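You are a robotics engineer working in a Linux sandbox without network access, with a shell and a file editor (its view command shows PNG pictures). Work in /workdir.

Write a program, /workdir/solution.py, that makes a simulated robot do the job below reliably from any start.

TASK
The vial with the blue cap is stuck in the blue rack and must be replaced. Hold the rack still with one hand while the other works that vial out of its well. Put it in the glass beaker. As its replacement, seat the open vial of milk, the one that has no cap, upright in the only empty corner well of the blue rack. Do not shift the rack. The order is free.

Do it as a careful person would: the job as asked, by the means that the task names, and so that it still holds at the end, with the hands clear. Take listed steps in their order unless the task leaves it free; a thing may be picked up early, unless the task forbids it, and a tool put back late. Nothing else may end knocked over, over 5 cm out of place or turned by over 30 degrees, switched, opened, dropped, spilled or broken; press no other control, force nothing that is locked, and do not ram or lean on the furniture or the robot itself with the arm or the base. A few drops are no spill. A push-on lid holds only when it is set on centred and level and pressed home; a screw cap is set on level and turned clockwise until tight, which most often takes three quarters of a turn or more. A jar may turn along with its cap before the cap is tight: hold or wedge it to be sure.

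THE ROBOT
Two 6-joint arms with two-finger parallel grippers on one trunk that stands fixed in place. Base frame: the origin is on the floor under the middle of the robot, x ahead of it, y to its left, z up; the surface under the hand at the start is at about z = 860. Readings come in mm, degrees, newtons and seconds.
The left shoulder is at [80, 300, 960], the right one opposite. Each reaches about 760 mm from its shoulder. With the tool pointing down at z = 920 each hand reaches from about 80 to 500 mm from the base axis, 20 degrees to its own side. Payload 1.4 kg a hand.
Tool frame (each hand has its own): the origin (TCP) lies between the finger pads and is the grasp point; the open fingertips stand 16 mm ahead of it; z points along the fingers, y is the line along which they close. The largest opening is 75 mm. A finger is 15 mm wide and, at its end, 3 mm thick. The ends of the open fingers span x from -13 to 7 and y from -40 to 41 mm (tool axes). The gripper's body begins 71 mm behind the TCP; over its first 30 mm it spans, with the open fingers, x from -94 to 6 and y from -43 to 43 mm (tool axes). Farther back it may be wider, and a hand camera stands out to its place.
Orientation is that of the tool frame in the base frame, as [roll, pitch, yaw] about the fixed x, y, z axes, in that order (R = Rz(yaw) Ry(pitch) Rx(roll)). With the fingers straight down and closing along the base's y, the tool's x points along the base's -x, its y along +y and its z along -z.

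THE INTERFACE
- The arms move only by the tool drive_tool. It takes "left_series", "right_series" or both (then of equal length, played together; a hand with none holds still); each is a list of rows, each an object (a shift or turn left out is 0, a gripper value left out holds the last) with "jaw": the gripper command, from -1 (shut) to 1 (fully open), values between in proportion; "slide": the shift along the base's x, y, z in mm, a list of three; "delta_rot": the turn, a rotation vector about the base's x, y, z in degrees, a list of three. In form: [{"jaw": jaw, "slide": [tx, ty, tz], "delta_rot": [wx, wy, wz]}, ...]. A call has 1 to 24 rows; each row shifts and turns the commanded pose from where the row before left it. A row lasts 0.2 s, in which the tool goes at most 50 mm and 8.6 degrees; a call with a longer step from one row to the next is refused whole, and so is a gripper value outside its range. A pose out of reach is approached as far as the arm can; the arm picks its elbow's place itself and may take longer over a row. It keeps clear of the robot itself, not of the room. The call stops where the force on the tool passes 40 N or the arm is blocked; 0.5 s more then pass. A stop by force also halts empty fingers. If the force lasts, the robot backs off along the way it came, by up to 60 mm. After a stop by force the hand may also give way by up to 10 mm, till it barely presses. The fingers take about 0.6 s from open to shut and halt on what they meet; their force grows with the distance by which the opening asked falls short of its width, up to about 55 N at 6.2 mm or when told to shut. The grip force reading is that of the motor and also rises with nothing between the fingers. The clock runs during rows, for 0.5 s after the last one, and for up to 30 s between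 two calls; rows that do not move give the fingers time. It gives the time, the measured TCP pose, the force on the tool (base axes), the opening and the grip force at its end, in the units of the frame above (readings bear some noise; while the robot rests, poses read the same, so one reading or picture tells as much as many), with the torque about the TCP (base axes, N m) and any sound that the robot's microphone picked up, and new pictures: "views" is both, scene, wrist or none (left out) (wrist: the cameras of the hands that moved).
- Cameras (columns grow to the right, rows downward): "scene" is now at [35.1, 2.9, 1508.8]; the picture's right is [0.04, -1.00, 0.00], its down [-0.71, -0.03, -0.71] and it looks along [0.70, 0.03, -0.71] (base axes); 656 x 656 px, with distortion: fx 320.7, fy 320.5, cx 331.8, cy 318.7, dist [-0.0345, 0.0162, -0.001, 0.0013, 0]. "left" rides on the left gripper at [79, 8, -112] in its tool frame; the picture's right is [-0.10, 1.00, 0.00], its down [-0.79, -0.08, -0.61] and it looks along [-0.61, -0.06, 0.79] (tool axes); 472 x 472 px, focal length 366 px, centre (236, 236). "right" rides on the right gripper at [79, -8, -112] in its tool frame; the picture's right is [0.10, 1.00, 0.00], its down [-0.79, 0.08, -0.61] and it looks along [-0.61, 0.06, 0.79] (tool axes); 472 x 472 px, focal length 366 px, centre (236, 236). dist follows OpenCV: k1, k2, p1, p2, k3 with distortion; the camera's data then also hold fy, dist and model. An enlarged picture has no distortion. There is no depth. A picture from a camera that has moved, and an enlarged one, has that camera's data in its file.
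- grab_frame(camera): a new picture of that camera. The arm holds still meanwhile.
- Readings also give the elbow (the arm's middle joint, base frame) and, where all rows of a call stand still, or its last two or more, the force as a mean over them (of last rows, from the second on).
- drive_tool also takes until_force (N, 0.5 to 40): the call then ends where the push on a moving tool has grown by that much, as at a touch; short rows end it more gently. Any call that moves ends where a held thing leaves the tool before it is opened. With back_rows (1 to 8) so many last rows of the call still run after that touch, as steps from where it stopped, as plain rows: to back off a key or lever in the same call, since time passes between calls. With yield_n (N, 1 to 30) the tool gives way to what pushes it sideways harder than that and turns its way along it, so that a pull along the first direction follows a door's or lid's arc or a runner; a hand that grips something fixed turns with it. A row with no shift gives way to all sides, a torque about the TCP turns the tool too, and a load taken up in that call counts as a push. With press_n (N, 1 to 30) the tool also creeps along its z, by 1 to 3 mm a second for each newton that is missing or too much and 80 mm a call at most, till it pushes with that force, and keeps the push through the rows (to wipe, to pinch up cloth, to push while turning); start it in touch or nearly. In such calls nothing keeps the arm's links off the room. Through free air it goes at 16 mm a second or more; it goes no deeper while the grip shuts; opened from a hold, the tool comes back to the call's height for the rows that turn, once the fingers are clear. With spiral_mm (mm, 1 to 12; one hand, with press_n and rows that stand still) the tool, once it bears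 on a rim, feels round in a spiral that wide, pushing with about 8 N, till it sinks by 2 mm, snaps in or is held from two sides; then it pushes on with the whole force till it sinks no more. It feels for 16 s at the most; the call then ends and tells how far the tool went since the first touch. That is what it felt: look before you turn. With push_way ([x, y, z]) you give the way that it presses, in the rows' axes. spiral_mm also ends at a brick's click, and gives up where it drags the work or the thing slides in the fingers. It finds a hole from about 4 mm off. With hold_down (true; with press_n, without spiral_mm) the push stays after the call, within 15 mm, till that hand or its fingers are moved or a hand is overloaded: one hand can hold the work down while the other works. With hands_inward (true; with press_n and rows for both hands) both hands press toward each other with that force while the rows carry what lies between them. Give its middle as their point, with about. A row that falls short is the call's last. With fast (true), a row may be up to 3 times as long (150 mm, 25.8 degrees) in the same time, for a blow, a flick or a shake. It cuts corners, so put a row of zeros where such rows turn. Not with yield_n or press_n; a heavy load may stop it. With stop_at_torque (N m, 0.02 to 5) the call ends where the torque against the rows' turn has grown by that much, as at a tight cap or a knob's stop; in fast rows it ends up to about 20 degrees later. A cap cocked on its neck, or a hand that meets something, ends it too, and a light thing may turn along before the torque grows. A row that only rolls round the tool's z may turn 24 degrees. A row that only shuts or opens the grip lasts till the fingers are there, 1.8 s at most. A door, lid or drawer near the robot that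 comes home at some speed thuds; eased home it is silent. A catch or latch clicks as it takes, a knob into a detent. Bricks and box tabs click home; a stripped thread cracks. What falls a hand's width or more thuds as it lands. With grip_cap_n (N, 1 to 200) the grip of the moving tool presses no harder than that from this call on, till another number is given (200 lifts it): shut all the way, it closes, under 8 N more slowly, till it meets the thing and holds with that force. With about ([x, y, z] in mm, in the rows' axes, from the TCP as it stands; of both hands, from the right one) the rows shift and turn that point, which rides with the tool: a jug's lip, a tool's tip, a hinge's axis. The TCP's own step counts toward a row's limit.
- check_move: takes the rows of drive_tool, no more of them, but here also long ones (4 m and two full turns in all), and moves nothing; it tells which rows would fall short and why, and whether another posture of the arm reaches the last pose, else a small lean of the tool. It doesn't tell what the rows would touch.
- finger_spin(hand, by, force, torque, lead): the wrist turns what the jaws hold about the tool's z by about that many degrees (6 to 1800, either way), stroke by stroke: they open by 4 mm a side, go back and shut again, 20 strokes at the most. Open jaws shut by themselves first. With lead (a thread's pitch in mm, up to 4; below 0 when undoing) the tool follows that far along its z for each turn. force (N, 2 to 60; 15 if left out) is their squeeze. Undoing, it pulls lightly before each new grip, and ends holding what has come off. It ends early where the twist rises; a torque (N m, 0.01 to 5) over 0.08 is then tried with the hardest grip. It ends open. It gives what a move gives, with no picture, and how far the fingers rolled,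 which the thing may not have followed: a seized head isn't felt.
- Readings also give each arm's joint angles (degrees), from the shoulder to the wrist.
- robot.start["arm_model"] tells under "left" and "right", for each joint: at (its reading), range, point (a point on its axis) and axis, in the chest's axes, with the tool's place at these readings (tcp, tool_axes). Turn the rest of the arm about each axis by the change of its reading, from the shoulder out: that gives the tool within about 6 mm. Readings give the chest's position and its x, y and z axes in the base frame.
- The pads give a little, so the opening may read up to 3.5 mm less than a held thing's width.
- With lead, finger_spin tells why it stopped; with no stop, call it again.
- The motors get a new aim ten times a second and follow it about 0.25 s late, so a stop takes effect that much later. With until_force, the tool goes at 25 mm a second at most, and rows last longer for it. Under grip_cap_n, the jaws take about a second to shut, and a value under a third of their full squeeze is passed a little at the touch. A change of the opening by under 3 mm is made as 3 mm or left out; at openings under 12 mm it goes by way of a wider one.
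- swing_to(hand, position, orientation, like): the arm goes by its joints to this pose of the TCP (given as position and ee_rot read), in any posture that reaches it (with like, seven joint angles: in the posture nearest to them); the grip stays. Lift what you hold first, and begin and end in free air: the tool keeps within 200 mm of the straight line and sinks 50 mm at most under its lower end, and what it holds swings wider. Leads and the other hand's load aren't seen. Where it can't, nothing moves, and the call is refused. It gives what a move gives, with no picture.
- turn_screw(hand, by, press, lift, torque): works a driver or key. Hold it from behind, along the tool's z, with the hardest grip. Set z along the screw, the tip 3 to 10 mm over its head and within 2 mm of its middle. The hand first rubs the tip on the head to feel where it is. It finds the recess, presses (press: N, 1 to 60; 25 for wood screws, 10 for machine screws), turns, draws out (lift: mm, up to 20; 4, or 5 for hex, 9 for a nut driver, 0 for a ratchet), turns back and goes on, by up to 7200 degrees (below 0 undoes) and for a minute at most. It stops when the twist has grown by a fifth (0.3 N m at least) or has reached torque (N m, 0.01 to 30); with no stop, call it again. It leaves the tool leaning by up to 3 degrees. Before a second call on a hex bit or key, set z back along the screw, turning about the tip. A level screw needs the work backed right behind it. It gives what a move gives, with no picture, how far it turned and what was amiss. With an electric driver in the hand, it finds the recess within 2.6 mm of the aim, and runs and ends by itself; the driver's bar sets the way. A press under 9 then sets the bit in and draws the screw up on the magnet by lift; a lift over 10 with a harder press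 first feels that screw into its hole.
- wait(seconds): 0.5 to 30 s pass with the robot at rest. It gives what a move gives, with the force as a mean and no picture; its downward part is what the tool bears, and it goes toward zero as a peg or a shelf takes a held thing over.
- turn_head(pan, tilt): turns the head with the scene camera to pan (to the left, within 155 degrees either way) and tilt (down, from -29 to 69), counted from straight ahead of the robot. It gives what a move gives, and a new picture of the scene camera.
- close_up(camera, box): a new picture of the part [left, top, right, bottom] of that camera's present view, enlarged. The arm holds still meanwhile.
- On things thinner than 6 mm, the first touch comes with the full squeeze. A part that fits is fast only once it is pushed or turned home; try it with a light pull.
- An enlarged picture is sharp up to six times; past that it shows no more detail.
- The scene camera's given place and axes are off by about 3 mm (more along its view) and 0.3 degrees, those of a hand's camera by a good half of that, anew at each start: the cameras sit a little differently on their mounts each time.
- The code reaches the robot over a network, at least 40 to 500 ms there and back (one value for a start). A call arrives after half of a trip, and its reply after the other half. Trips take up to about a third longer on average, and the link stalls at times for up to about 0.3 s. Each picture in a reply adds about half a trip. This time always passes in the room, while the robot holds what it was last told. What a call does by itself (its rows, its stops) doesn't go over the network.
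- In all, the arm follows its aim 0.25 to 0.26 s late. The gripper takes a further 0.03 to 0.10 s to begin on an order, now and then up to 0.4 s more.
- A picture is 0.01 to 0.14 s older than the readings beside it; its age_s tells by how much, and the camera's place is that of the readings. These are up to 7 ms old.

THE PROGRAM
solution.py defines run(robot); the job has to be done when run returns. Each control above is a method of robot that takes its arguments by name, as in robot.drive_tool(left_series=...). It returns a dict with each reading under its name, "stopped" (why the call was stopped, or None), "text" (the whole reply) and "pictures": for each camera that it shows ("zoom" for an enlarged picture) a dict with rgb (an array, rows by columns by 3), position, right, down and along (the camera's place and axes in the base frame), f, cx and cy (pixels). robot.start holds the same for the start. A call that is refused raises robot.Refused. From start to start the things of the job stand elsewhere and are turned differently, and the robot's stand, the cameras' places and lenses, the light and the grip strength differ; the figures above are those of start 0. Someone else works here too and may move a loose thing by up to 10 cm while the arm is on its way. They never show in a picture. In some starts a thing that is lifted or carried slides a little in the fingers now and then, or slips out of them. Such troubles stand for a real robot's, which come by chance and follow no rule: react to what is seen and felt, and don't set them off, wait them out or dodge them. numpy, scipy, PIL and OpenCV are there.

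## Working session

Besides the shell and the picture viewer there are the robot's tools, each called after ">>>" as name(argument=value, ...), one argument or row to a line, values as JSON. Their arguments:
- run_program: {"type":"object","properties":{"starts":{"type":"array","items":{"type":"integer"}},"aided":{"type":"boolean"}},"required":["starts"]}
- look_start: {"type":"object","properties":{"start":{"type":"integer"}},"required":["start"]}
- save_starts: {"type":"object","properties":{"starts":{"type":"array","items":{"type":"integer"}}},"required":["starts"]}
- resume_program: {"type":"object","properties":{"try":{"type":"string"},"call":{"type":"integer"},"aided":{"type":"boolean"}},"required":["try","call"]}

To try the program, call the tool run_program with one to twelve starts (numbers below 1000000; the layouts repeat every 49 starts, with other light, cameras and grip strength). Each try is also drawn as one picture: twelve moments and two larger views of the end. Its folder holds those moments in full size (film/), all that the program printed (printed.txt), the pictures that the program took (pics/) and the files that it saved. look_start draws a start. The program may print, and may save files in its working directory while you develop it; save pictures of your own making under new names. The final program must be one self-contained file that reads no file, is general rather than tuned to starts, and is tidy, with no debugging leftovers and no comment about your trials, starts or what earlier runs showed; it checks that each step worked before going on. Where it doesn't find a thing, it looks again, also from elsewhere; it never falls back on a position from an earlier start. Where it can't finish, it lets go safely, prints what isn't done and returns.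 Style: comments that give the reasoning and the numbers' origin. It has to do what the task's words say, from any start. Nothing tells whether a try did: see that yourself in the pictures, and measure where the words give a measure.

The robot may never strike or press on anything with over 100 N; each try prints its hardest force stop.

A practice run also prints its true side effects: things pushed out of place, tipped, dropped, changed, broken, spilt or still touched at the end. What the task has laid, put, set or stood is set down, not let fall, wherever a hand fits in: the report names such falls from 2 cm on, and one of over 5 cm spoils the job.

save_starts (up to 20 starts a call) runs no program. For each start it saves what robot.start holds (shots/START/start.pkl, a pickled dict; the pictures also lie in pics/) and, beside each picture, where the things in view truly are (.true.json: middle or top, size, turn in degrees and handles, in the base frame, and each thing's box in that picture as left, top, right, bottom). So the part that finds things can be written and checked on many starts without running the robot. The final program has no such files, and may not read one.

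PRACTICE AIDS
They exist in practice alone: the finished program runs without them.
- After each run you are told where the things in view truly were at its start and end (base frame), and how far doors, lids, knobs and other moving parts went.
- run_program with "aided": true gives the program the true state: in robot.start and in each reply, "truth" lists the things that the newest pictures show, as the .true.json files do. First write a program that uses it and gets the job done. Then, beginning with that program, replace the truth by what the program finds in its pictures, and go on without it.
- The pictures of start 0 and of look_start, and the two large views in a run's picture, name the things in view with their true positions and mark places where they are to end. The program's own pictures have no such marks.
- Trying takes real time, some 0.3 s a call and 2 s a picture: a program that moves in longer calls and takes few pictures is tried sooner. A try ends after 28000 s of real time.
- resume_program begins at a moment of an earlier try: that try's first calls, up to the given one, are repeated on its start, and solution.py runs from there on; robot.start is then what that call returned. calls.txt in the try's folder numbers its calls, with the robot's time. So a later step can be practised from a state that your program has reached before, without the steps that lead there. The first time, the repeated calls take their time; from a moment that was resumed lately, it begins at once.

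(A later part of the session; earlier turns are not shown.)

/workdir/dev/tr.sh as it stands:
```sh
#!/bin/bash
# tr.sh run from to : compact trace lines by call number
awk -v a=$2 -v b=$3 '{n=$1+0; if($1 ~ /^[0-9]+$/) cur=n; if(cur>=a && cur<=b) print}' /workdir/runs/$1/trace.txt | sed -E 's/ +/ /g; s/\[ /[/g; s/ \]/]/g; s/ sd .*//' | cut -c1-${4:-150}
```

```bash
cd /workdir; for d in runs/02[134]_*; do echo -n "${d#runs/} "; grep "  rim" $d/trace.txt | sed -E 's/ +/ /g; s/rim//' | tr -d '\n' | cut -c1-200; echo; done; dev/tr.sh 024_start92 118 131 140;  dev/tr.sh 024_start93 150 168 150
```

```text
021_start15   [ 713.3 -287.3 948.9] 0.61  [ 709.7 -286.8 951.5] 0.55  [ 708.4 -287.4 951.1] 0.46

021_start16   [ 632.2 -110.6 952.6] 0.49  [ 631.9 -112. 953.3] 0.47  [ 628.8 -116. 953.8] 0.49

021_start17   [638.4 -30.3 949.2] 0.40  [636.5 -27.2 955.8] 0.61  [637. -27.2 955.5] 0.65

021_start25   [ 645.5 -224.8 960.4] 0.46  [ 651.5 -219.9 957.3] 0.51  [ 659.1 -220.1 953.1] 0.49

021_start36   [ 658. -238. 965.] 0.37  [ 665.4 -234.6 956.1] 0.43  [ 671.7 -234.5 952.5] 0.48

021_start38   [672.9 -59.2 952.8] 0.65  [672.4 -61.9 954.8] 0.67  [671. -63.2 950.8] 0.27

023_start55   [ 612.5 -320.5 945.6] 0.36  [ 605. -317.2 952.2] 0.50  [ 611.5 -318.1 948.8] 0.38

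023_start61   [ 601.9 -276.2 951.7] 0.59  [ 602.5 -274. 952.7] 0.55  [ 608.6 -272.1 949.9] 0.45

024_start61   [ 606.9 -275.8 948.2] 0.60  [ 603.2 -273.1 952. ] 0.54  [ 606.2 -272.5 951.4] 0.47

024_start62   [ 560.8 -263.6 962.3] 0.50  [ 568. -263.5 954.4] 0.38  [ 571.9 -262.9 954. ] 0.29

024_start63   [ 602.7 -259. 952.2] 0.44  [ 601.6 -258.7 951.8] 0.53  [ 599.1 -258.3 953.2] 0.42

024_start72   [ 708.9 -295.3 950. ] 0.71  [ 715.9 -291.9 948.2] 0.60  [ 722.9 -306.3 947.6] 0.74  [ 719.4 -301.6 946.6] 0.27  [ 711.4 -290.7 961.4] 0.39  [ 719.1 -301.8 957.7] 0.56  [ 716.3 -304. 962.6] 0.35

024_start75   [ 523.6 -195.1 949.3] 0.56  [ 523.1 -198.1 950.1] 0.78  [ 522.3 -198.1 950.3] 0.71

024_start76   [498.5 -92.8 957.4] 0.74  [497.6 -91.2 955.8] 0.67  [496.5 -89.6 954.5] 0.62

024_start92   [ 697.5 -329.8 952. ] 0.48  [ 697.1 -327.8 953.3] 0.50  [ 692.3 -327.2 954.3] 0.44

024_start93   [ 554.6 -220.4 945.7] 0.49  [ 557.4 -219. 944.1] 0.56  [ 562.9 -232.4 950.8] 0.60  [ 562. -232.9 951.2] 0.58

118 209.9 L pick_up [500.4 -193.8 932.7] lag [-2.5 1.9 4.7] [0. -0.2 0.3] F [-7 6 -1] gap 63.7 0
119 211.5 L pick_up [504. -198.2 933.2] lag [-1.6 0.2 7.] [-0.2 -0.5 0.3] F [-6 6 -1] gap 63.7 0
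120 212.7 L pick_up [505.1 -198.9 932.4] lag [-0.9 -0.6 8.5] [-0.4 -0.6 0.4] F [-3 3 1] gap 63.7 0
121 214.1 L pick_up [505. -198.2 930.7] lag [-0.7 -0.5 8.7] [-0.4 -0.7 0.4] F [6 -6 1] gap 63.7 0
122 view pick_up TRUE beaker[692.2 -330.2] vial[508.2 -204.2 860.] t0
122 fit milk [509.5 -203. 863.1] moved [0.1 0.4 0.7] lean [0.2 -0.2] 0.30 ERR [0.1 1.7 3.1] tilt 0
123 218.7 L grasp [504.1 -198.6 928.8] lag [-1.6 -0.9 6.8] [-0.3 -0.4 0.2] F [-8 6 0] gap 32.8 27
!! 124 STOPPED stopped in row 7 (left hand): the held thing left the tool; the commanded pose is now the measured one
124 221.0 L raise_to [503.8 -197.6 958.7] lag [0. 0. 0.] [0. 0. 0.] F [-8 7 -2] gap 13.3 0
Setback: the left hand was stopped: stopped in row 7 (left hand): the held thing left the tool; the commanded pose is now the measured one.
125 222.6 L back_off [503.5 -197.7 985.8] lag [-0.1 -0.3 9.1] [-0.6 -0.5 0.] F [-6 5 -1] gap 0.0 44
126 224.6 L back_off [492.9 -185.5 1022.4] lag [0.3 -0.6 -6.6] [0.5 0.4 0.1] F [-1 0 -1] gap 0.0 44
128 232.1 L park [302.6 481.2 1082.] lag [3.1 0.6 2.] [0.1 -0.5 -0.2] F [2 1 1] gap 0.0 44
129 head TRUE beaker[692.2 -330.2] vial[508.2 -202.2 860.] t0
130 head TRUE beaker[692.2 -330.2] vial[508.2 -202.2 860.] t0
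 find_beaker [690.1 -326.2] 0.81
131 head TRUE beaker[692.2 -330.2] vial[508.2 -202.2 860.] t0
 find_cap [703.1 -331.6] 0.79
150 316.9 L seat [451.8 313.5 1035.2] b[455.7 315.2 968.] lag [-2.8 -1.2 2.7] [-0.2 0.3 0.2] F [1 0 1] gap 32.1 26
151 318.9 L seat [452.3 314. 1027.8] b[456.2 315.8 960.6] lag [-2.7 -1.1 1.1] [-0.1 0.3 0.3] F [-1 -1 1] gap 32.1 27
152 view seat TRUE beaker[568.8 -240.] vial[457.8 314. 959.] t4
152 learn left 279 err [2. 0.9 -12.7 -0.3 3.5 -1.2] change [-0.2 -0.7 -0.8 -0.1 0. -0.]
153 fit milk [455.3 314.5 959.4] moved [-0.8 -0.2 -0.2] lean [3.1 -0.3] 0.45 ERR [-0.5 0.4 0.4] tilt 4
154 323.9 L seat [450.8 315. 1015.5] b[455.2 316.1 948.1] lag [-2.3 -0.5 -3.4] [-0.2 1.3 0.1] F [3 -1 0] gap 32.1 27
155 325.6 L seat [450.7 314.7 1015.2] b[456.6 316. 947.9] lag [-1.9 -0.6 -4.] [-0.1 1.3 -0.1] F [2 0 1] gap 32.1 27
156 view seat TRUE beaker[568.8 -240.] vial[457.8 316. 947.] t1
156 learn left 236 err [2.4 0.8 -13.5 -0.2 3.5 -1.2] change [0.1 -0.1 -0.6 0.1 0. 0.]
157 fit milk [455.1 316.7 947.1] moved [-1.4 0.7 -0.1] lean [2.7 -1.] 0.46 ERR [-0.9 0.1 0.1] tilt 1
158 330.5 L seat [450.5 315.4 1013.6] b[457. 317.2 946.4] lag [-1.3 0. -4.] [0.3 1.4 0.1] F [2 0 1] gap 32.1 26
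159 331.9 L seat [449. 314.7 1012.3] b[456.2 316.1 945.2] lag [-1.7 -0.3 -4.9] [0.5 1.4 0.] F [3 -1 0] gap 32.1 26
160 333.4 L lower [449.3 315.3 1011.5] b[457.1 316.5 944.4] lag [-1.3 0.1 -1.7] [0.6 1.2 -0.] F [2 0 2] gap 32.1 26
161 334.8 L lower [448.9 315. 1007.8] b[457.1 316. 940.8] lag [-1.4 0.1 -1.3] [0.5 0.8 -0.1] F [3 0 2] gap 32.1 27
162 336.2 L lower [448.7 314.9 1005.4] b[457. 316. 938.4] lag [-1.6 0.1 0.3] [0.6 0.3 -0.2] F [1 0 3] gap 32.1 26
163 337.6 L lower [448.3 315.6 1004.] b[456.7 316.6 937.] lag [-1.9 0.8 2.8] [0.5 -0.1 0.1] F [0 -1 3] gap 32.1 26
164 339.2 L lower [448.4 315.3 1003.3] b[456.8 316.3 936.3] lag [-2.2 0.9 6.] [0.5 -0.5 0.2] F [-7 0 0] gap 32.1 26
165 340.6 L lower [448.4 315.6 1003.] b[456.9 316.4 936.] lag [-2.3 1.5 9.6] [0.4 -1. 0.2] F [-4 -1 3] gap 32.1 27
!! 166 rack moved [2. 0. 0.] -1.0
166 342.0 L lower [448.4 315.2 993.] b[455.8 316. 925.8] lag [-2.2 1.6 3.4] [0.3 -0.4 0.2] F [-2 -1 2] gap 32.1 26
167 343.8 L lower [447.8 314.8 983.1] b[454.6 315.5 915.8] lag [-2.9 1.3 1.4] [0.1 0.1 0.1] F [0 0 1] gap 32.1 27
168 345.4 L lower [448.2 314.6 975.2] b[455.3 315.5 908.] lag [-3. 1. 1.7] [0.1 0.4 0.2] F [-2 0 1] gap 32.1 26
```

```bash
cd /workdir; ls; ls src dev; wc -l src/*.py; cat dev/build.sh; cat dev/dbg.py; cat dev/ed.py
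```

```text
dev
pics
runs
shots
solution.py
src
start0
dev:
__pycache__
a.png
allfit.py
b.png
base.py
build.sh
cal1.py
cal2.py
cal3.py
cat.py
chk.py
dbg.py
e1.py
ed.py
edges.json
edges.py
fallback_022.py
fits.py
kin.py
lagstat.py
lay.py
lib.py
m1.png
m2.png
m3.png
m4.png
mkb.py
mont.py
neg.py
ov.py
replay.py
shots.py
sol_dbg.py
src_v1
t1.py
t2.py
t3.py
t4.py
t5.py
t6.py
t7.py
tab.py
tb.py
tb2.py
tb3.py
tb4.py
tcap.py
tglow.py
th.py
tplan.py
tr.sh
tring.py
tslack.py
vis.py
wells.py

src:
1_geometry.py
2_vision.py
3_plan.py
4_arm.py
5_job.py
  176 src/1_geometry.py
  434 src/2_vision.py
  257 src/3_plan.py
  275 src/4_arm.py
  480 src/5_job.py
 1622 total
#!/bin/bash
cd /workdir; cat src/*.py | grep -v '#DBG' > solution.py; python -c "import ast;ast.parse(open('solution.py').read())"; wc solution.py
"""debug helpers: load the program's parts and log each call"""
import glob,pickle,sys
for f in sorted(glob.glob('/workdir/src/*.py')): exec(compile(open(f).read(),f,'exec'))
np.set_printoptions(precision=1,suppress=True,linewidth=220)
LOG=[];TRUTH={};JOB=[];SHOTS=[];LAST={}
_call=Link.call
def call(self,control,**kw):
    r=_call(self,control,**kw); LOG.append(control); note_truth(r)
    for k,p in (r.get('pictures') or {}).items(): LAST['picture']=p
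    if r.get('stopped'): print('!! %d STOPPED'%len(LOG),r['stopped'])
    for l in r['text'].splitlines():
        if 'sound' in l.lower() or 'heard' in l.lower(): print('!! %d'%len(LOG),l)
    return r
Link.call=call
def to_mine(c):
    w=JOB[0].world; k=TRUTH['rack0']
    if 'off' not in TRUTH: TRUTH['off']=w.rack_xy-k['centre'][:2]
    return at_height(np.array(c[:2])+TRUTH['off'],c[2])
def note_truth(r):
    T=r.get('truth',[]) or []
    for x in T:
        if x['name']=='sample rack':
            TRUTH.setdefault('rack0',x)
            if (x['centre'],x['yaw'])!=(TRUTH.get('rack',x)['centre'],TRUTH.get('rack',x)['yaw']): print('!! %d rack moved'%len(LOG),np.subtract(x['centre'],TRUTH['rack0']['centre']),x['yaw']-TRUTH['rack0']['yaw'])
            TRUTH['rack']=x
        if x['name']=='lab beaker':
            if length(np.subtract(x['centre'],TRUTH.get('beaker',x)['centre']))>2: print('!! %d beaker moved'%len(LOG),np.subtract(x['centre'],TRUTH['beaker']['centre']))
            TRUTH['beaker']=x
    if T: TRUTH['now']=T
def truths():
    if 'rack0' not in TRUTH or JOB[0].world.rack_xy is None: return ''
    o=[]
    for x in TRUTH['now']:
        if x['name']=='spare vial': o.append('vial%s t%d'%(to_mine(x['centre'])-[0,0,38],x['tilt']))
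        if x['name']=='lab beaker': o.append('beaker%s'%to_mine(x['centre'])[:2])
    return 'TRUE '+' '.join(o)
_drive=Arm.drive
def drive(self,poses,gap=None,rest=0,**o):
    try: _drive(self,poses,gap,rest,**o)
    finally:
        p,R=self.read(); r=self.link.readings; h=self.hand
        print('%3d %5.1f'%(len(LOG),r['time']),h[0].upper(),'%-9s'%caller(),self.pose()[0],('b%s'%self.held()[0] if self.load else ''),'lag',p-self.aim[0],to_rotvec(R@self.aim[1].T),'F',np.round(r[h+'_ft_force']).astype(int),'gap',r[h+'_finger_gap'],round(r[h+'_grasp_force']))
Arm.drive=drive
_learn=Arm.learn
def learn(self,view):
    b=self.error.at(self.joints()); n=_learn(self,view); a=self.error.at(self.joints())
    print('%3d   learn'%len(LOG),self.hand,n,'err',a[0],'change',a[0]-b[0],'sd',np.sqrt(np.diag(b[1])),'->',np.sqrt(np.diag(a[1]))[:3]); return n
Arm.learn=learn
def caller():
    f=sys._getframe(2)
    while '5_job' not in f.f_code.co_filename and f.f_back: f=f.f_back
    return f.f_code.co_name[:9]
def shoot(view,who,arm=None,**more):
    w=JOB[0].world; ok='rack0' in TRUTH and w.rack_xy is not None
    SHOTS.append(dict(n=len(LOG),who=who,hand=arm and arm.hand,picture=LAST['picture'],position=view.position,axes=view.axes,pose=arm and arm.pose(),load=arm and arm.load and tuple(arm.load),
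        truth=[dict(x,mine=to_mine(x['centre'])) for x in TRUTH['now'] if 'centre' in x] if ok else [],rack=(w.rack_xy,w.rack_yaw,None if w.contents is None else w.contents.copy()),standing=dict(w.standing),**more))
_view=Arm.view
def view(self):
    v=_view(self); shoot(self.corrected(v),caller(),self)
    print('%3d   view'%len(LOG),caller(),truths()); return v
Arm.view=view
_close=Job.close_up
def close_up(self,xy,radius):
    v=_close(self,xy,radius); shoot(v,'head '+sys._getframe(1).f_code.co_name); print('%3d   head'%len(LOG),truths()); return v
Job.close_up=close_up
_fit=fit_vial
def fit_vial(view,vial,bottom,frame,doubt,ld):
    r=_fit(view,vial,bottom,frame,doubt,ld); arm=min(JOB[0].arms.values(),key=lambda a:length(a.pose()[0]-view.position))
    if not SHOTS or SHOTS[-1]['n']!=len(LOG) or 'fit' not in SHOTS[-1]: shoot(view,'fit '+caller(),arm,fit=(vial,bottom,frame,doubt,ld))
    ts=[x for x in SHOTS[-1]['truth'] if x['name']=='spare vial']; R=arm.pose()[1]; H=turn(2,np.degrees(np.arctan2(R[1,2],R[0,2]))); e=''
    if ts:
        t=min(ts,key=lambda x:length(x['mine']-r[0]-38*r[1])); e='ERR %s tilt %d'%((r[0]+38*r[1]-t['mine'])@H,t['tilt'])
    print('%3d   fit'%len(LOG),vial,r[0],'moved',(r[0]-bottom)@H,'lean',np.degrees(r[1]@H)[:2],'%.2f'%r[2],e); return r
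def traced(name,fmt):
    f=globals()[name]
    def g(*a,**k):
        r=f(*a,**k); print('     ' if 'plan' not in name else '%d'%len(LOG)+'>',name,fmt(a,r)); return r
    globals()[name]=g
traced('find_beaker',lambda a,r:'%s %.2f'%r)
traced('find_cap',lambda a,r:'%s %.2f'%r)
traced('plan_hold',lambda a,r:'c%.0f %s t%s'%(r[0],a[0].to_rack(r[1]) if r[1] is not None else None,r[3]))
traced('find_milk',lambda a,r:'%s %.2f'%r)
def fmt_route(r): return ' > '.join('%s t%d a%d b%d s%+d/%+d f%d c%d'%(t.hand[0].upper(),t.grip.tilt,t.grip.ahead,t.grip.below,round(t.source_heading-bearing(t.hand,t.source.xy)) if t.source else 0,round(t.goal_heading-bearing(t.hand,t.goal.xy)),t.fall,t.cost) for t in r)
traced('plan_routes',lambda a,r:fmt_route(r[0]) if r else 'NONE')
_init=Job.__init__
def init(self,robot): _init(self,robot); JOB[:]=[self]; note_truth(robot.start)
Job.__init__=init
_run=run
def run(robot):
    import io,contextlib,traceback
    buf=io.StringIO()
    with contextlib.redirect_stdout(buf):
        try: _run(robot)
        except Exception: traceback.print_exc(file=buf)
    open('trace.txt','w').write(buf.getvalue()); pickle.dump(SHOTS,open('shots.pkl','wb'))
    print('\n'.join(l[:150] for l in buf.getvalue().splitlines() if not (l[:3].strip().isdigit() and l[3]==' ' or l[:4]=='    ')))
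_rims=find_rims
def find_rims(*a):
    for r in _rims(*a):
        if len(a)>3: print('      rim %s %.2f'%r)
        yield r
def edit(f, *pairs):
    f='/workdir/src/'+f+'.py' if '/' not in f else f
    s=open(f).read()
    for a,b in pairs:
        if isinstance(a,tuple):
            i=s.index(a[0]); j=s.index(a[1],i) if a[1] else len(s); s=s[:i]+b+s[j:]
        else:
            assert s.count(a)==1,(a,s.count(a)); s=s.replace(a,b)
    open(f,'w').write(s)
```

```bash
cd /workdir; cat src/5_job.py
```

```text
# ---------------------------------------------------------------------------------------------
# The job.
# ---------------------------------------------------------------------------------------------
HOLD_FORCE = 9.0        # N on the rack: well over the joints' friction, and what the soft arm can keep up
GRIP_FORCE = {"blue": 200, "milk": 30}      # N: the hardest grip on the stuck cap, less on the open glass
ATTEMPTS = 8            # trips and fresh starts allowed for each vial
NAMES = {"blue": "blue-capped vial", "milk": "vial of milk", "beaker": "beaker"}


class Job:
    def __init__(self, robot):
        self.link, self.world = Link(robot), World()
        self.arms = {hand: Arm(self.link, hand, self.world) for hand in SIDE}
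        for hand, arm in self.arms.items():
            arm.partner = self.arms[OTHER[hand]]
        self.pan, self.overview = None, None    # where the head looks, and its picture from there
        self.corner = None                      # the well that the milk goes into
        self.pressing = {}                      # for a hand that holds the rack down, its command before it pressed
        self.parked = set()

    def carrier(self):
        return next((arm for arm in self.arms.values() if arm.load), None)

    # Looking with the head.

    def turn_head(self, pan):
        if pan != self.pan:
            self.pan, self.overview = pan, View(self.link.call("turn_head", pan=pan, tilt=48)["pictures"]["scene"])

    def close_up(self, xy, radius):
        """An enlarged picture, free of distortion, of what lies within a radius of a point."""
        point, size = at_height(xy, BENCH + 50), self.overview.rgb.shape[0]
        half = min(size // 2, radius * self.overview.f / ((point - self.overview.position) @ self.overview.axes[:, 2]))
        return self.link.close_up("scene", np.clip(self.overview.pixels(point), half, size - half), half)

    def locate_rack(self, near):
        """Measure the rack's pose in a close-up and give that picture, or None if it is not there."""
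        world, view = self.world, self.close_up(near, 260)
        found = find_rack(view)
        if found is None:
            return None
        world.rack_xy, yaw = found
        # The grid looks the same after half a turn; keep the wells' numbers as they were.
        world.rack_yaw = yaw if world.rack_yaw is None else world.rack_yaw + (yaw - world.rack_yaw + 90) % 180 - 90
        if world.contents is None:
            world.contents = read_wells(view, world)
        prior = np.diag(1 / np.array([8, 8, 0.3, 0.03, 0.03, 2]) ** 2)
        step, _, _, matched = fit_rack(view, world, at_height(world.rack_xy, RACK_TOP), np.zeros(6), prior, (5, 3, 2, 2))
        if matched > 100:
            world.rack_xy, world.rack_yaw = world.rack_xy - step[:2], world.rack_yaw - step[5]
        return view

    def survey(self):
        """Find the bench's edge, the rack and its empty corner well, turning the head till they show."""
        world = self.world
        for pan in (0, 15, -15, 30, -30, 50, -50):
            self.turn_head(pan)
            view = self.close_up((turn(2, pan) @ [560, 70, 0])[:2], 540)
            rack, bench, world.contents = find_rack(view), survey_bench(view), None
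            if rack and bench and self.locate_rack(rack[0]):
                corners = [k for k in CORNERS if world.contents[k] == EMPTY]
                if len(corners) == 1:
                    self.corner, (world.edge, world.spots) = corners[0], bench
                    return
        raise Hopeless("the blue rack with its one empty corner well was not found")

    def searches(self, last):
        """Pictures to search for a thing, each with the middle and half width of the area it covers."""
        if last is not None:
            yield self.close_up(last, 200), last, 150
        areas = np.array([[590.0, -180], [590, 130], [590, 440], [590, -480]])
        for near in areas[:2]:
            yield self.close_up(near, 300), near, 250
        for near in areas[::-1]:
            self.turn_head(round(np.degrees(np.arctan2(near[1], near[0]))))
            yield self.close_up(near, 300), near, 250
        for arm in self.arms.values():      # the hands see behind what hides it from the head
            if not arm.load:
                near = np.array([560.0, 100 * SIDE[arm.hand]]) if last is None else last
                heading = bearing(arm.hand, near)
                self.parked.discard(arm.hand)
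                arm.travel(shoulder(arm.hand) + turn(2, heading) @ [380, 0, 200], tool_axes(heading, 12))
                view = arm.corrected(arm.view())
                self.park(arm)
                yield view, near, 200

    def locate(self, name):
        """Find the beaker or a vial on the bench, and note where it stands; forget it if it is nowhere."""
        # Scores at which the search ends, and at which its best find is still worth a hand's closer look.
        find, sure, least = {"beaker": (find_beaker, 0.38, 0.3), "milk": (find_milk, 0.75, 0.62), "blue": (find_cap, 0.4, 0.3)}[name]
        pan, best = self.pan, None
        for view, near, span in self.searches(self.world.standing.get(name)):
            xy, score = find(view, self.world, near, span)
            if score > least:
                best, least = xy, score
            if score > sure:
                break
        self.turn_head(pan)
        self.world.standing.pop(name, None)
        if best is not None:
            self.world.standing[name] = best

    def look_round(self):
        """See where everything is now: things get moved, and vials slip."""
        world, held = self.world, self.carrier() and self.carrier().load.vial
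        view = self.locate_rack(world.rack_xy)
        if view is None and (rack := find_rack(self.close_up(world.rack_xy, 540))):
            view = self.locate_rack(rack[0])
        if view is None:
            raise Hopeless("the blue rack is no longer to be seen")
        self.locate("beaker")
        world.contents[(world.contents == BLUE) | (world.contents == MILK)] = EMPTY
        if held != "blue" and "blue" not in world.standing:
            world.contents[read_wells(view, world) == BLUE] = BLUE
        if held != "blue" and BLUE not in world.contents:
            self.locate("blue")
        if milk_seated(view, world, self.corner):
            world.contents[self.corner] = MILK
            world.standing.pop("milk", None)
        elif held != "milk":
            self.locate("milk")

    def delivered(self, vial):
        if vial == "milk":
            return self.world.contents[self.corner] == MILK
        places = [self.world.standing.get(name) for name in ("blue", "beaker")]
        return all(xy is not None for xy in places) and length(places[0] - places[1]) < BEAKER_R - 8

    # Moving the hands.

    @staticmethod
    def parking_pose(hand, tilt=30.0):
        """High and to the side, out of the head camera's view of the bench."""
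        heading = 37 * SIDE[hand]
        return shoulder(hand) + turn(2, heading) @ [300 + 3 * max(0, tilt - 30), 0, 120], tool_axes(heading, tilt)

    def rise(self, arm):
        """From the start pose: straight up past the things' tops, then to the side."""
        p, R = arm.aim
        arm.shift([0, 0, max(0, CAP_TOP + 25 - p[2])], pace=30)
        q, Q = self.parking_pose(arm.hand)
        arm.shift(q - arm.aim[0], to_rotvec(Q @ R.T), pace=30)
        self.parked.add(arm.hand)

    def withdraw(self):
        """Bring both hands out of the way from wherever they are; the one on the rack goes last."""
        for arm in sorted(self.arms.values(), key=lambda a: a.hand in self.pressing):
            if arm.hand in self.parked:
                continue
            if arm.hand in self.pressing:
                self.let_go_of_rack(arm)
            elif arm.load and arm.held()[0][2] < CARRY_HEIGHT - 10:
                arm.shift((CARRY_HEIGHT + 8 - arm.held()[0][2]) * UP, pace=6)
            elif not arm.load and arm.pose()[0][2] < CAP_TOP + 20:
                self.back_off(arm)
            self.park(arm)

    def park(self, arm):
        arm.travel(*self.parking_pose(arm.hand, arm.grip().tilt if arm.load else 30))
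        self.parked.add(arm.hand)

    @staticmethod
    def back_off(arm):
        """Lift open fingers away. At first only up: the arm's weight makes the lift begin late."""
        z = arm.pose()[0][2]
        for _ in range(3):
            arm.shift(18 * UP, pace=4)
            if arm.pose()[0][2] > z + 5:
                break
        p, R = arm.pose()
        arm.shift(backed_off(p, R, 55.0, 0.3)[0] - p, pace=8)

    def calibrate(self, arm, p, R):
        """Look at the rack from near a pose, so that the hand knows where it truly is there."""
        def worth(shown, steepness):
            return 25 * np.minimum((shown * np.clip(steepness - 0.25, 0, 0.4) / 0.4).sum(1), 6)

        wells = at_height(self.world.from_rack(WELLS[self.world.contents == EMPTY]), RACK_TOP)
        for pose in arm.lookouts(p, R, wells, worth):
            arm.travel(*pose, gap=None if arm.load else OPEN_GAP)
            if arm.learn(arm.view()):
                return
        raise Trouble(f"the {arm.hand} hand's camera could not make out the rack")

    def face(self, arm, p, R, place, radius, low, high):
        """Pictures from poses near a given one, where the hand's camera shows all of an upright cylinder."""
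        points = np.vstack([at_height(place.xy + circle(6, radius), z) for z in (low, high)])
        for pose in arm.lookouts(p, R, points, lambda shown, steepness: 12 * shown.sum(1), (place.name,)):
            arm.travel(*pose, gap=None if arm.load else OPEN_GAP)
            view = arm.view()
            arm.learn(view)
            yield arm.corrected(view)

    def hold_rack(self, arm, xy, heading, tilt):
        """Set the shut fingertips on the rack's top and press down."""
        self.calibrate(arm, *pressing_pose(xy, heading, tilt))
        arm.travel(*pressing_pose(xy, heading, tilt, 34))
        arm.learn(arm.view())
        arm.drive([], gap=0.0)
        arm.settle(*pressing_pose(xy, heading, tilt, 16), within=4)
        arm.settle(*pressing_pose(xy, heading, tilt, 6), within=2)
        arm.shift([0, 0, -8])
        self.pressing[arm.hand] = arm.aim
        arm.push(at_height(xy, RACK_TOP), -HOLD_FORCE * UP)

    def let_go_of_rack(self, arm):
        p, R = self.pressing[arm.hand]
        arm.shift(p - arm.aim[0], to_rotvec(R @ arm.aim[1].T), pace=12)
        del self.pressing[arm.hand]
        arm.shift(50 * UP, pace=8)

    @staticmethod
    def over(arm, place, heading, z):
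        """The tool pose that has the vial's bottom at a height over a place, as it now sits in the hand."""
        grip = arm.grip()
        R = tool_axes(heading, grip.tilt + lean_needed(arm.hand, grip, place, heading, z, np.clip(arm.reach_lost(), -4, 12)))
        R = R @ from_rotvec(np.degrees(np.cross(arm.load.axis, UP @ tool_axes(0, grip.tilt))))
        return at_height(place.xy, z) - R @ arm.load.bottom, R

    @staticmethod
    def grasp(arm, vial, bottom):
        """Shut the fingers on an upright vial and note how it sits in them."""
        arm.drive([], gap=0.0, rest=3, grip_cap_n=GRIP_FORCE[vial])
        if abs(arm.reading("finger_gap") - WIDTH[vial] + 1.5) > 3.5:
            arm.drive([], gap=OPEN_GAP, rest=2)
            raise Trouble(f"the fingers missed the {NAMES[vial]}")
        p, R = arm.pose()
        arm.load = Load(vial, (bottom - p) @ R * [1, 0, 1], UP @ R * [1, 0, 1])

    def release_height(self, arm, place, heading):
        """How low the vial, as it now sits in the hand, can go before the opened fingers lack room."""
        heights = place.floor + np.arange(2, FALLS[-1] + 3)
        joints = np.array([arm.joints(self.over(arm, place, heading, z)) for z in heights])
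        clear = self.world.clearance(*arm_balls(arm.hand, joints, RELEASE_GAP[arm.load.vial]), (place.name,))
        return heights[np.argmax(np.minimum(clear, 0))]

    def let_go(self, arm, gap):
        arm.load = None
        arm.drive([], gap=gap, rest=2)
        self.back_off(arm)

    def raise_to(self, arm, trip, z, pace):
        """Follow the way up out of the trip's source, from wherever the vial is now."""
        now = arm.held()[0][2]
        steps = np.linspace(now, z, max(3, int(abs(z - now) / pace) + 1) + 1)
        poses = [self.over(arm, trip.source, trip.source_heading, h) for h in steps]
        (p0, R0), (q, Q) = poses[0], arm.aim
        arm.drive([(q + p - p0, R @ R0.T @ Q) for p, R in poses[1:]])

    def lower(self, arm, place, heading, z, stride):
        """Lower the vial over a place, stride by stride. False if it meets something above that height."""
        owed = 0.0      # how far the command has gone down without the vial following
        while (now := arm.held()[0][2]) > z + 1.5:
            if owed > 10 and arm.lag()[2] > 15:     # the joints' friction alone holds the hand back by up to 11 mm
                return False
            slide, spin = arm.miss(*self.over(arm, place, heading, max(now - stride, z - 1)))
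            slide[:2] *= 0.6
            arm.shift(slide, 0.6 * spin, pace=2.5)
            owed = max(0.0, owed - slide[2] - 2 * (now - arm.held()[0][2]))
        return True

    # The steps.

    def pull_out(self, trip, hold):
        """Work the blue vial out of its well while the other hand holds the rack down."""
        arm, holder = self.arms[trip.hand], self.arms[OTHER[trip.hand]]
        bottom = at_height(trip.source.xy, WELL_FLOOR)
        p, R = holding_pose(trip.grip, bottom, trip.source_heading)
        self.parked.clear()
        self.hold_rack(holder, *hold)
        self.calibrate(arm, p, R)
        arm.travel(*backed_off(p, R, 40.0))
        arm.learn(arm.view())
        arm.settle(*backed_off(p, R, 12.0), within=4)
        arm.learn(arm.view())
        arm.settle(p + UP, R, within=2)
        self.grasp(arm, "blue", bottom)
        try:
            for _ in range(12):
                self.raise_to(arm, trip, min(arm.held()[0][2] + 18, RACK_TOP + 22), 2.5)
                if arm.held()[0][2] > RACK_TOP + 12:
                    break
            else:
                raise Trouble("the blue-capped vial did not come out")
        except Trouble:
            arm.slacken()
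            if arm.load:
                self.let_go(arm, OPEN_GAP)
            raise
        self.world.contents[trip.source.name] = EMPTY
        self.let_go_of_rack(holder)
        self.raise_to(arm, trip, CARRY_HEIGHT + 4, 6)
        self.park(holder)

    def pick_up(self, trip, vial):
        """Take a vial that stands on the bench, looking at it from ever nearer."""
        arm, bottom = self.arms[trip.hand], at_height(trip.source.xy, BENCH)
        self.parked.discard(arm.hand)
        views = self.face(arm, *holding_pose(trip.grip, bottom, trip.source_heading), trip.source, 24, BENCH + 5, BENCH + CAPPED_H)
        for doubt, back, within in ((16, 28.0, 5), (8, 0.0, 2.5), (4, 0.0, 1.5)):
            fits = (fit_vial(view, vial, bottom, UP, doubt, 1) for view in views or [arm.corrected(arm.view())])
            bottom = next((found for found, _, clarity in fits if clarity > CLEAR), None)
            if bottom is None:
                raise Trouble(f"the {NAMES[vial]} is not where it was")
            p, R = backed_off(*holding_pose(trip.grip, bottom, trip.source_heading), back)
            if back:
                arm.travel(p, R)
            arm.settle(p, R, within=within)
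            views = None
        self.grasp(arm, vial, bottom)
        del self.world.standing[vial]
        self.raise_to(arm, trip, CARRY_HEIGHT + 4, 7)

    def stand(self, arm, place, heading):
        """Stand the vial on the bench: lower it till it sinks no more."""
        vial = arm.load.vial
        arm.travel(*self.over(arm, place, heading, CARRY_HEIGHT + 4))
        arm.inspect_load()
        arm.settle(*self.over(arm, place, heading, BENCH + 50), within=10)
        arm.inspect_load()
        arm.settle(*self.over(arm, place, heading, BENCH + 18), within=4)
        self.lower(arm, place, heading, BENCH - 16, 4)
        if arm.held()[0][2] > BENCH + 14:
            raise Trouble(f"the {NAMES[vial]} met something above the bench")
        arm.slacken()
        self.world.standing[vial] = arm.held()[0][:2]
        self.let_go(arm, WIDTH[vial] + 18)

    def put_in_beaker(self, arm, place, heading):
        """Lower the blue vial into the beaker as far as the fingers allow, keeping its rim in sight."""
        def sight(views, rim, span, heights):
            for view in views:
                found, share = next(find_rims(view, rim[:2], span, rim[2] - BEAKER_RIM + np.arange(-heights, heights + 1, 2.0)))
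                if share > 0.28:
                    # Seen so flat, the rim looks 3 mm nearer than it is.
                    self.world.standing["beaker"] = found[:2] + 3 * turn(2, heading)[:2, 0]
                    return found, self.world.beaker()
            raise Trouble("the beaker is not where it was")

        views = self.face(arm, *self.over(arm, place, heading, CARRY_HEIGHT), place, BEAKER_R + 6, BEAKER_RIM, BEAKER_RIM)
        rim, place = sight(views, at_height(place.xy, BEAKER_RIM), 30, 10)
        arm.travel(*self.over(arm, place, heading, CARRY_HEIGHT))
        arm.inspect_load()
        arm.settle(*self.over(arm, place, heading, rim[2] + 6), within=4)
        if not self.lower(arm, place, heading, rim[2] - 30, 9):
            raise Trouble("the blue-capped vial did not go into the beaker")
        rim, place = sight([arm.corrected(arm.view())], rim, 10, 6)
        arm.inspect_load()
        z = self.release_height(arm, place, heading) + rim[2] - BEAKER_RIM
        self.lower(arm, place, heading, z + 12, 10)
        self.lower(arm, place, heading, z, 4)
        arm.view()  #DBG
        arm.load, self.world.standing["blue"] = None, place.xy
        for gap in (RELEASE_GAP["blue"], RELEASE_GAP["blue"] - 4):
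            arm.drive([], gap=gap, rest=2)
            arm.shift(34 * UP, pace=4)
            found, share = next(find_rims(arm.corrected(arm.view()), rim[:2], 14, rim[2] - BEAKER_RIM + np.arange(-6, 27, 2.0)))
            if share < 0.2 or found[2] < rim[2] + 9:
                break
            arm.shift(-34 * UP, pace=4)     # the fingers have wedged in the rim and taken the beaker along
        self.back_off(arm)

    def seat(self, arm, place, heading):
        """Lower the milk into its well, which leaves it 1.5 mm of play, as far as the fingers allow."""
        self.calibrate(arm, *self.over(arm, place, heading, CARRY_HEIGHT))
        arm.inspect_load()
        arm.travel(*self.over(arm, place, heading, CARRY_HEIGHT))
        arm.settle(*self.over(arm, place, heading, RACK_TOP + 18), within=4)
        arm.learn(arm.view())
        for _ in range(3):
            arm.inspect_load()
            arm.settle(*self.over(arm, place, heading, RACK_TOP + 8), within=2)
            arm.learn(arm.view())
            arm.inspect_load()
            arm.settle(*self.over(arm, place, heading, RACK_TOP + 5), within=1.5, tries=3)
            if self.lower(arm, place, heading, RACK_TOP - 12, 4):
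                break
            arm.shift(36 * UP, pace=5)      # it stands on the rim
        else:
            raise Trouble("the vial of milk did not go into its well")
        z = self.release_height(arm, place, heading)
        self.lower(arm, place, heading, z + 10, 8)
        self.lower(arm, place, heading, z, 4)
        arm.view()  #DBG
        self.let_go(arm, RELEASE_GAP["milk"])

    # The plan.

    def routes(self, vial, source, held=None):
        if vial == "blue" and "beaker" not in self.world.standing:
            raise Trouble("the beaker was not found")
        goal = self.world.beaker() if vial == "blue" else self.world.well(self.corner)
        routes = plan_routes(self.world, vial, source, goal, held)
        if not routes:
            raise Trouble(f"no hand can bring the {NAMES[vial]} to its place")
        return routes

    @contextlib.contextmanager
    def visiting(self, hand, place, heading):
        """Note a visit that fails, so that the next plan tries another heading or the other hand."""
        try:
            yield
        except Trouble:
            self.world.setbacks.append((hand, place.xy, heading))
            raise

    def take(self, vial):
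        """Get a vial into the hand from which its best route leads on. Gives that hand's trip."""
        world = self.world
        if vial in world.standing:
            trip = self.routes(vial, on_bench(vial, world.standing[vial]))[0][0]
            with self.visiting(trip.hand, trip.source, trip.source_heading):
                self.pick_up(trip, vial)
        elif vial == "blue" and BLUE in world.contents:
            routes = self.routes(vial, world.well(int(np.argmax(world.contents == BLUE))))
            firsts = filter(None, (next((r for r in routes if r[0].hand == hand), None) for hand in SIDE))
            (trip, *_), hold = min(((r, plan_hold(world, r[0])) for r in firsts), key=lambda o: route_cost(o[0]) + o[1][0])
            if not np.isfinite(hold[0]):
                raise Trouble("no hand can hold the rack while the other pulls")
            with self.visiting(trip.hand, trip.source, trip.source_heading):
                self.pull_out(trip, hold[1:])
        else:
            raise Trouble(f"the {NAMES[vial]} was not found")
        return trip

    def advance(self, vial):
        """Make one trip with a vial: to its goal, or to a place on the bench on the way there."""
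        trip = None if self.carrier() else self.take(vial)
        arm = self.carrier()
        self.parked.discard(arm.hand)
        arm.inspect_load()
        if trip is None or np.abs(np.subtract(arm.grip(), trip.grip)).max() > 6:
            trip = self.routes(vial, None, (arm.hand, arm.grip()))[0][0]
        leave = self.stand if trip.goal.name == vial else self.put_in_beaker if vial == "blue" else self.seat
        with self.visiting(arm.hand, trip.goal, trip.goal_heading):
            leave(arm, trip.goal, trip.goal_heading)

    def put_down(self):
        arm = self.carrier()
        self.parked.discard(arm.hand)
        self.stand(arm, *plan_put_down(self.world, arm.load.vial, arm.hand, arm.grip()))

    def attempt(self, step, *arguments):
        """Try a step; then, however it went, clear the hands and look at what has come of it."""
        for action in (lambda: step(*arguments), self.withdraw, self.withdraw, self.look_round):
            try:
                action()
            except Trouble as trouble:
                print(f"Setback: {trouble}.")

    def work(self):
        """Do the job. Gives what is not done."""
        try:
            for arm in self.arms.values():
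                self.rise(arm)
            self.survey()
            rack = self.world.from_rack(PEGS)
            self.look_round()
            for vial in ("blue", "milk"):
                for _ in range(ATTEMPTS):
                    if not self.delivered(vial):
                        self.attempt(self.advance, vial)
                for _ in range(2):
                    if self.carrier():
                        self.attempt(self.put_down)
        except (Trouble, Hopeless) as trouble:
            with contextlib.suppress(Trouble):
                if self.carrier():
                    self.put_down()
                    self.withdraw()
            return [f"the vials are not exchanged, since {trouble}"]
        undone = [text for vial, text in (("blue", "the blue-capped vial is not in the beaker"),
                                          ("milk", "the vial of milk is not in the corner well")) if not self.delivered(vial)]
        shifted = length(self.world.from_rack(PEGS) - rack).max()
        return undone + [f"the rack has shifted by {shifted:.0f} mm"] * int(shifted > 8)


def run(robot):
    undone = Job(robot).work()
    print("Not done: " + "; ".join(undone) + "." if undone else "Done: both vials are seen in their places.")
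```

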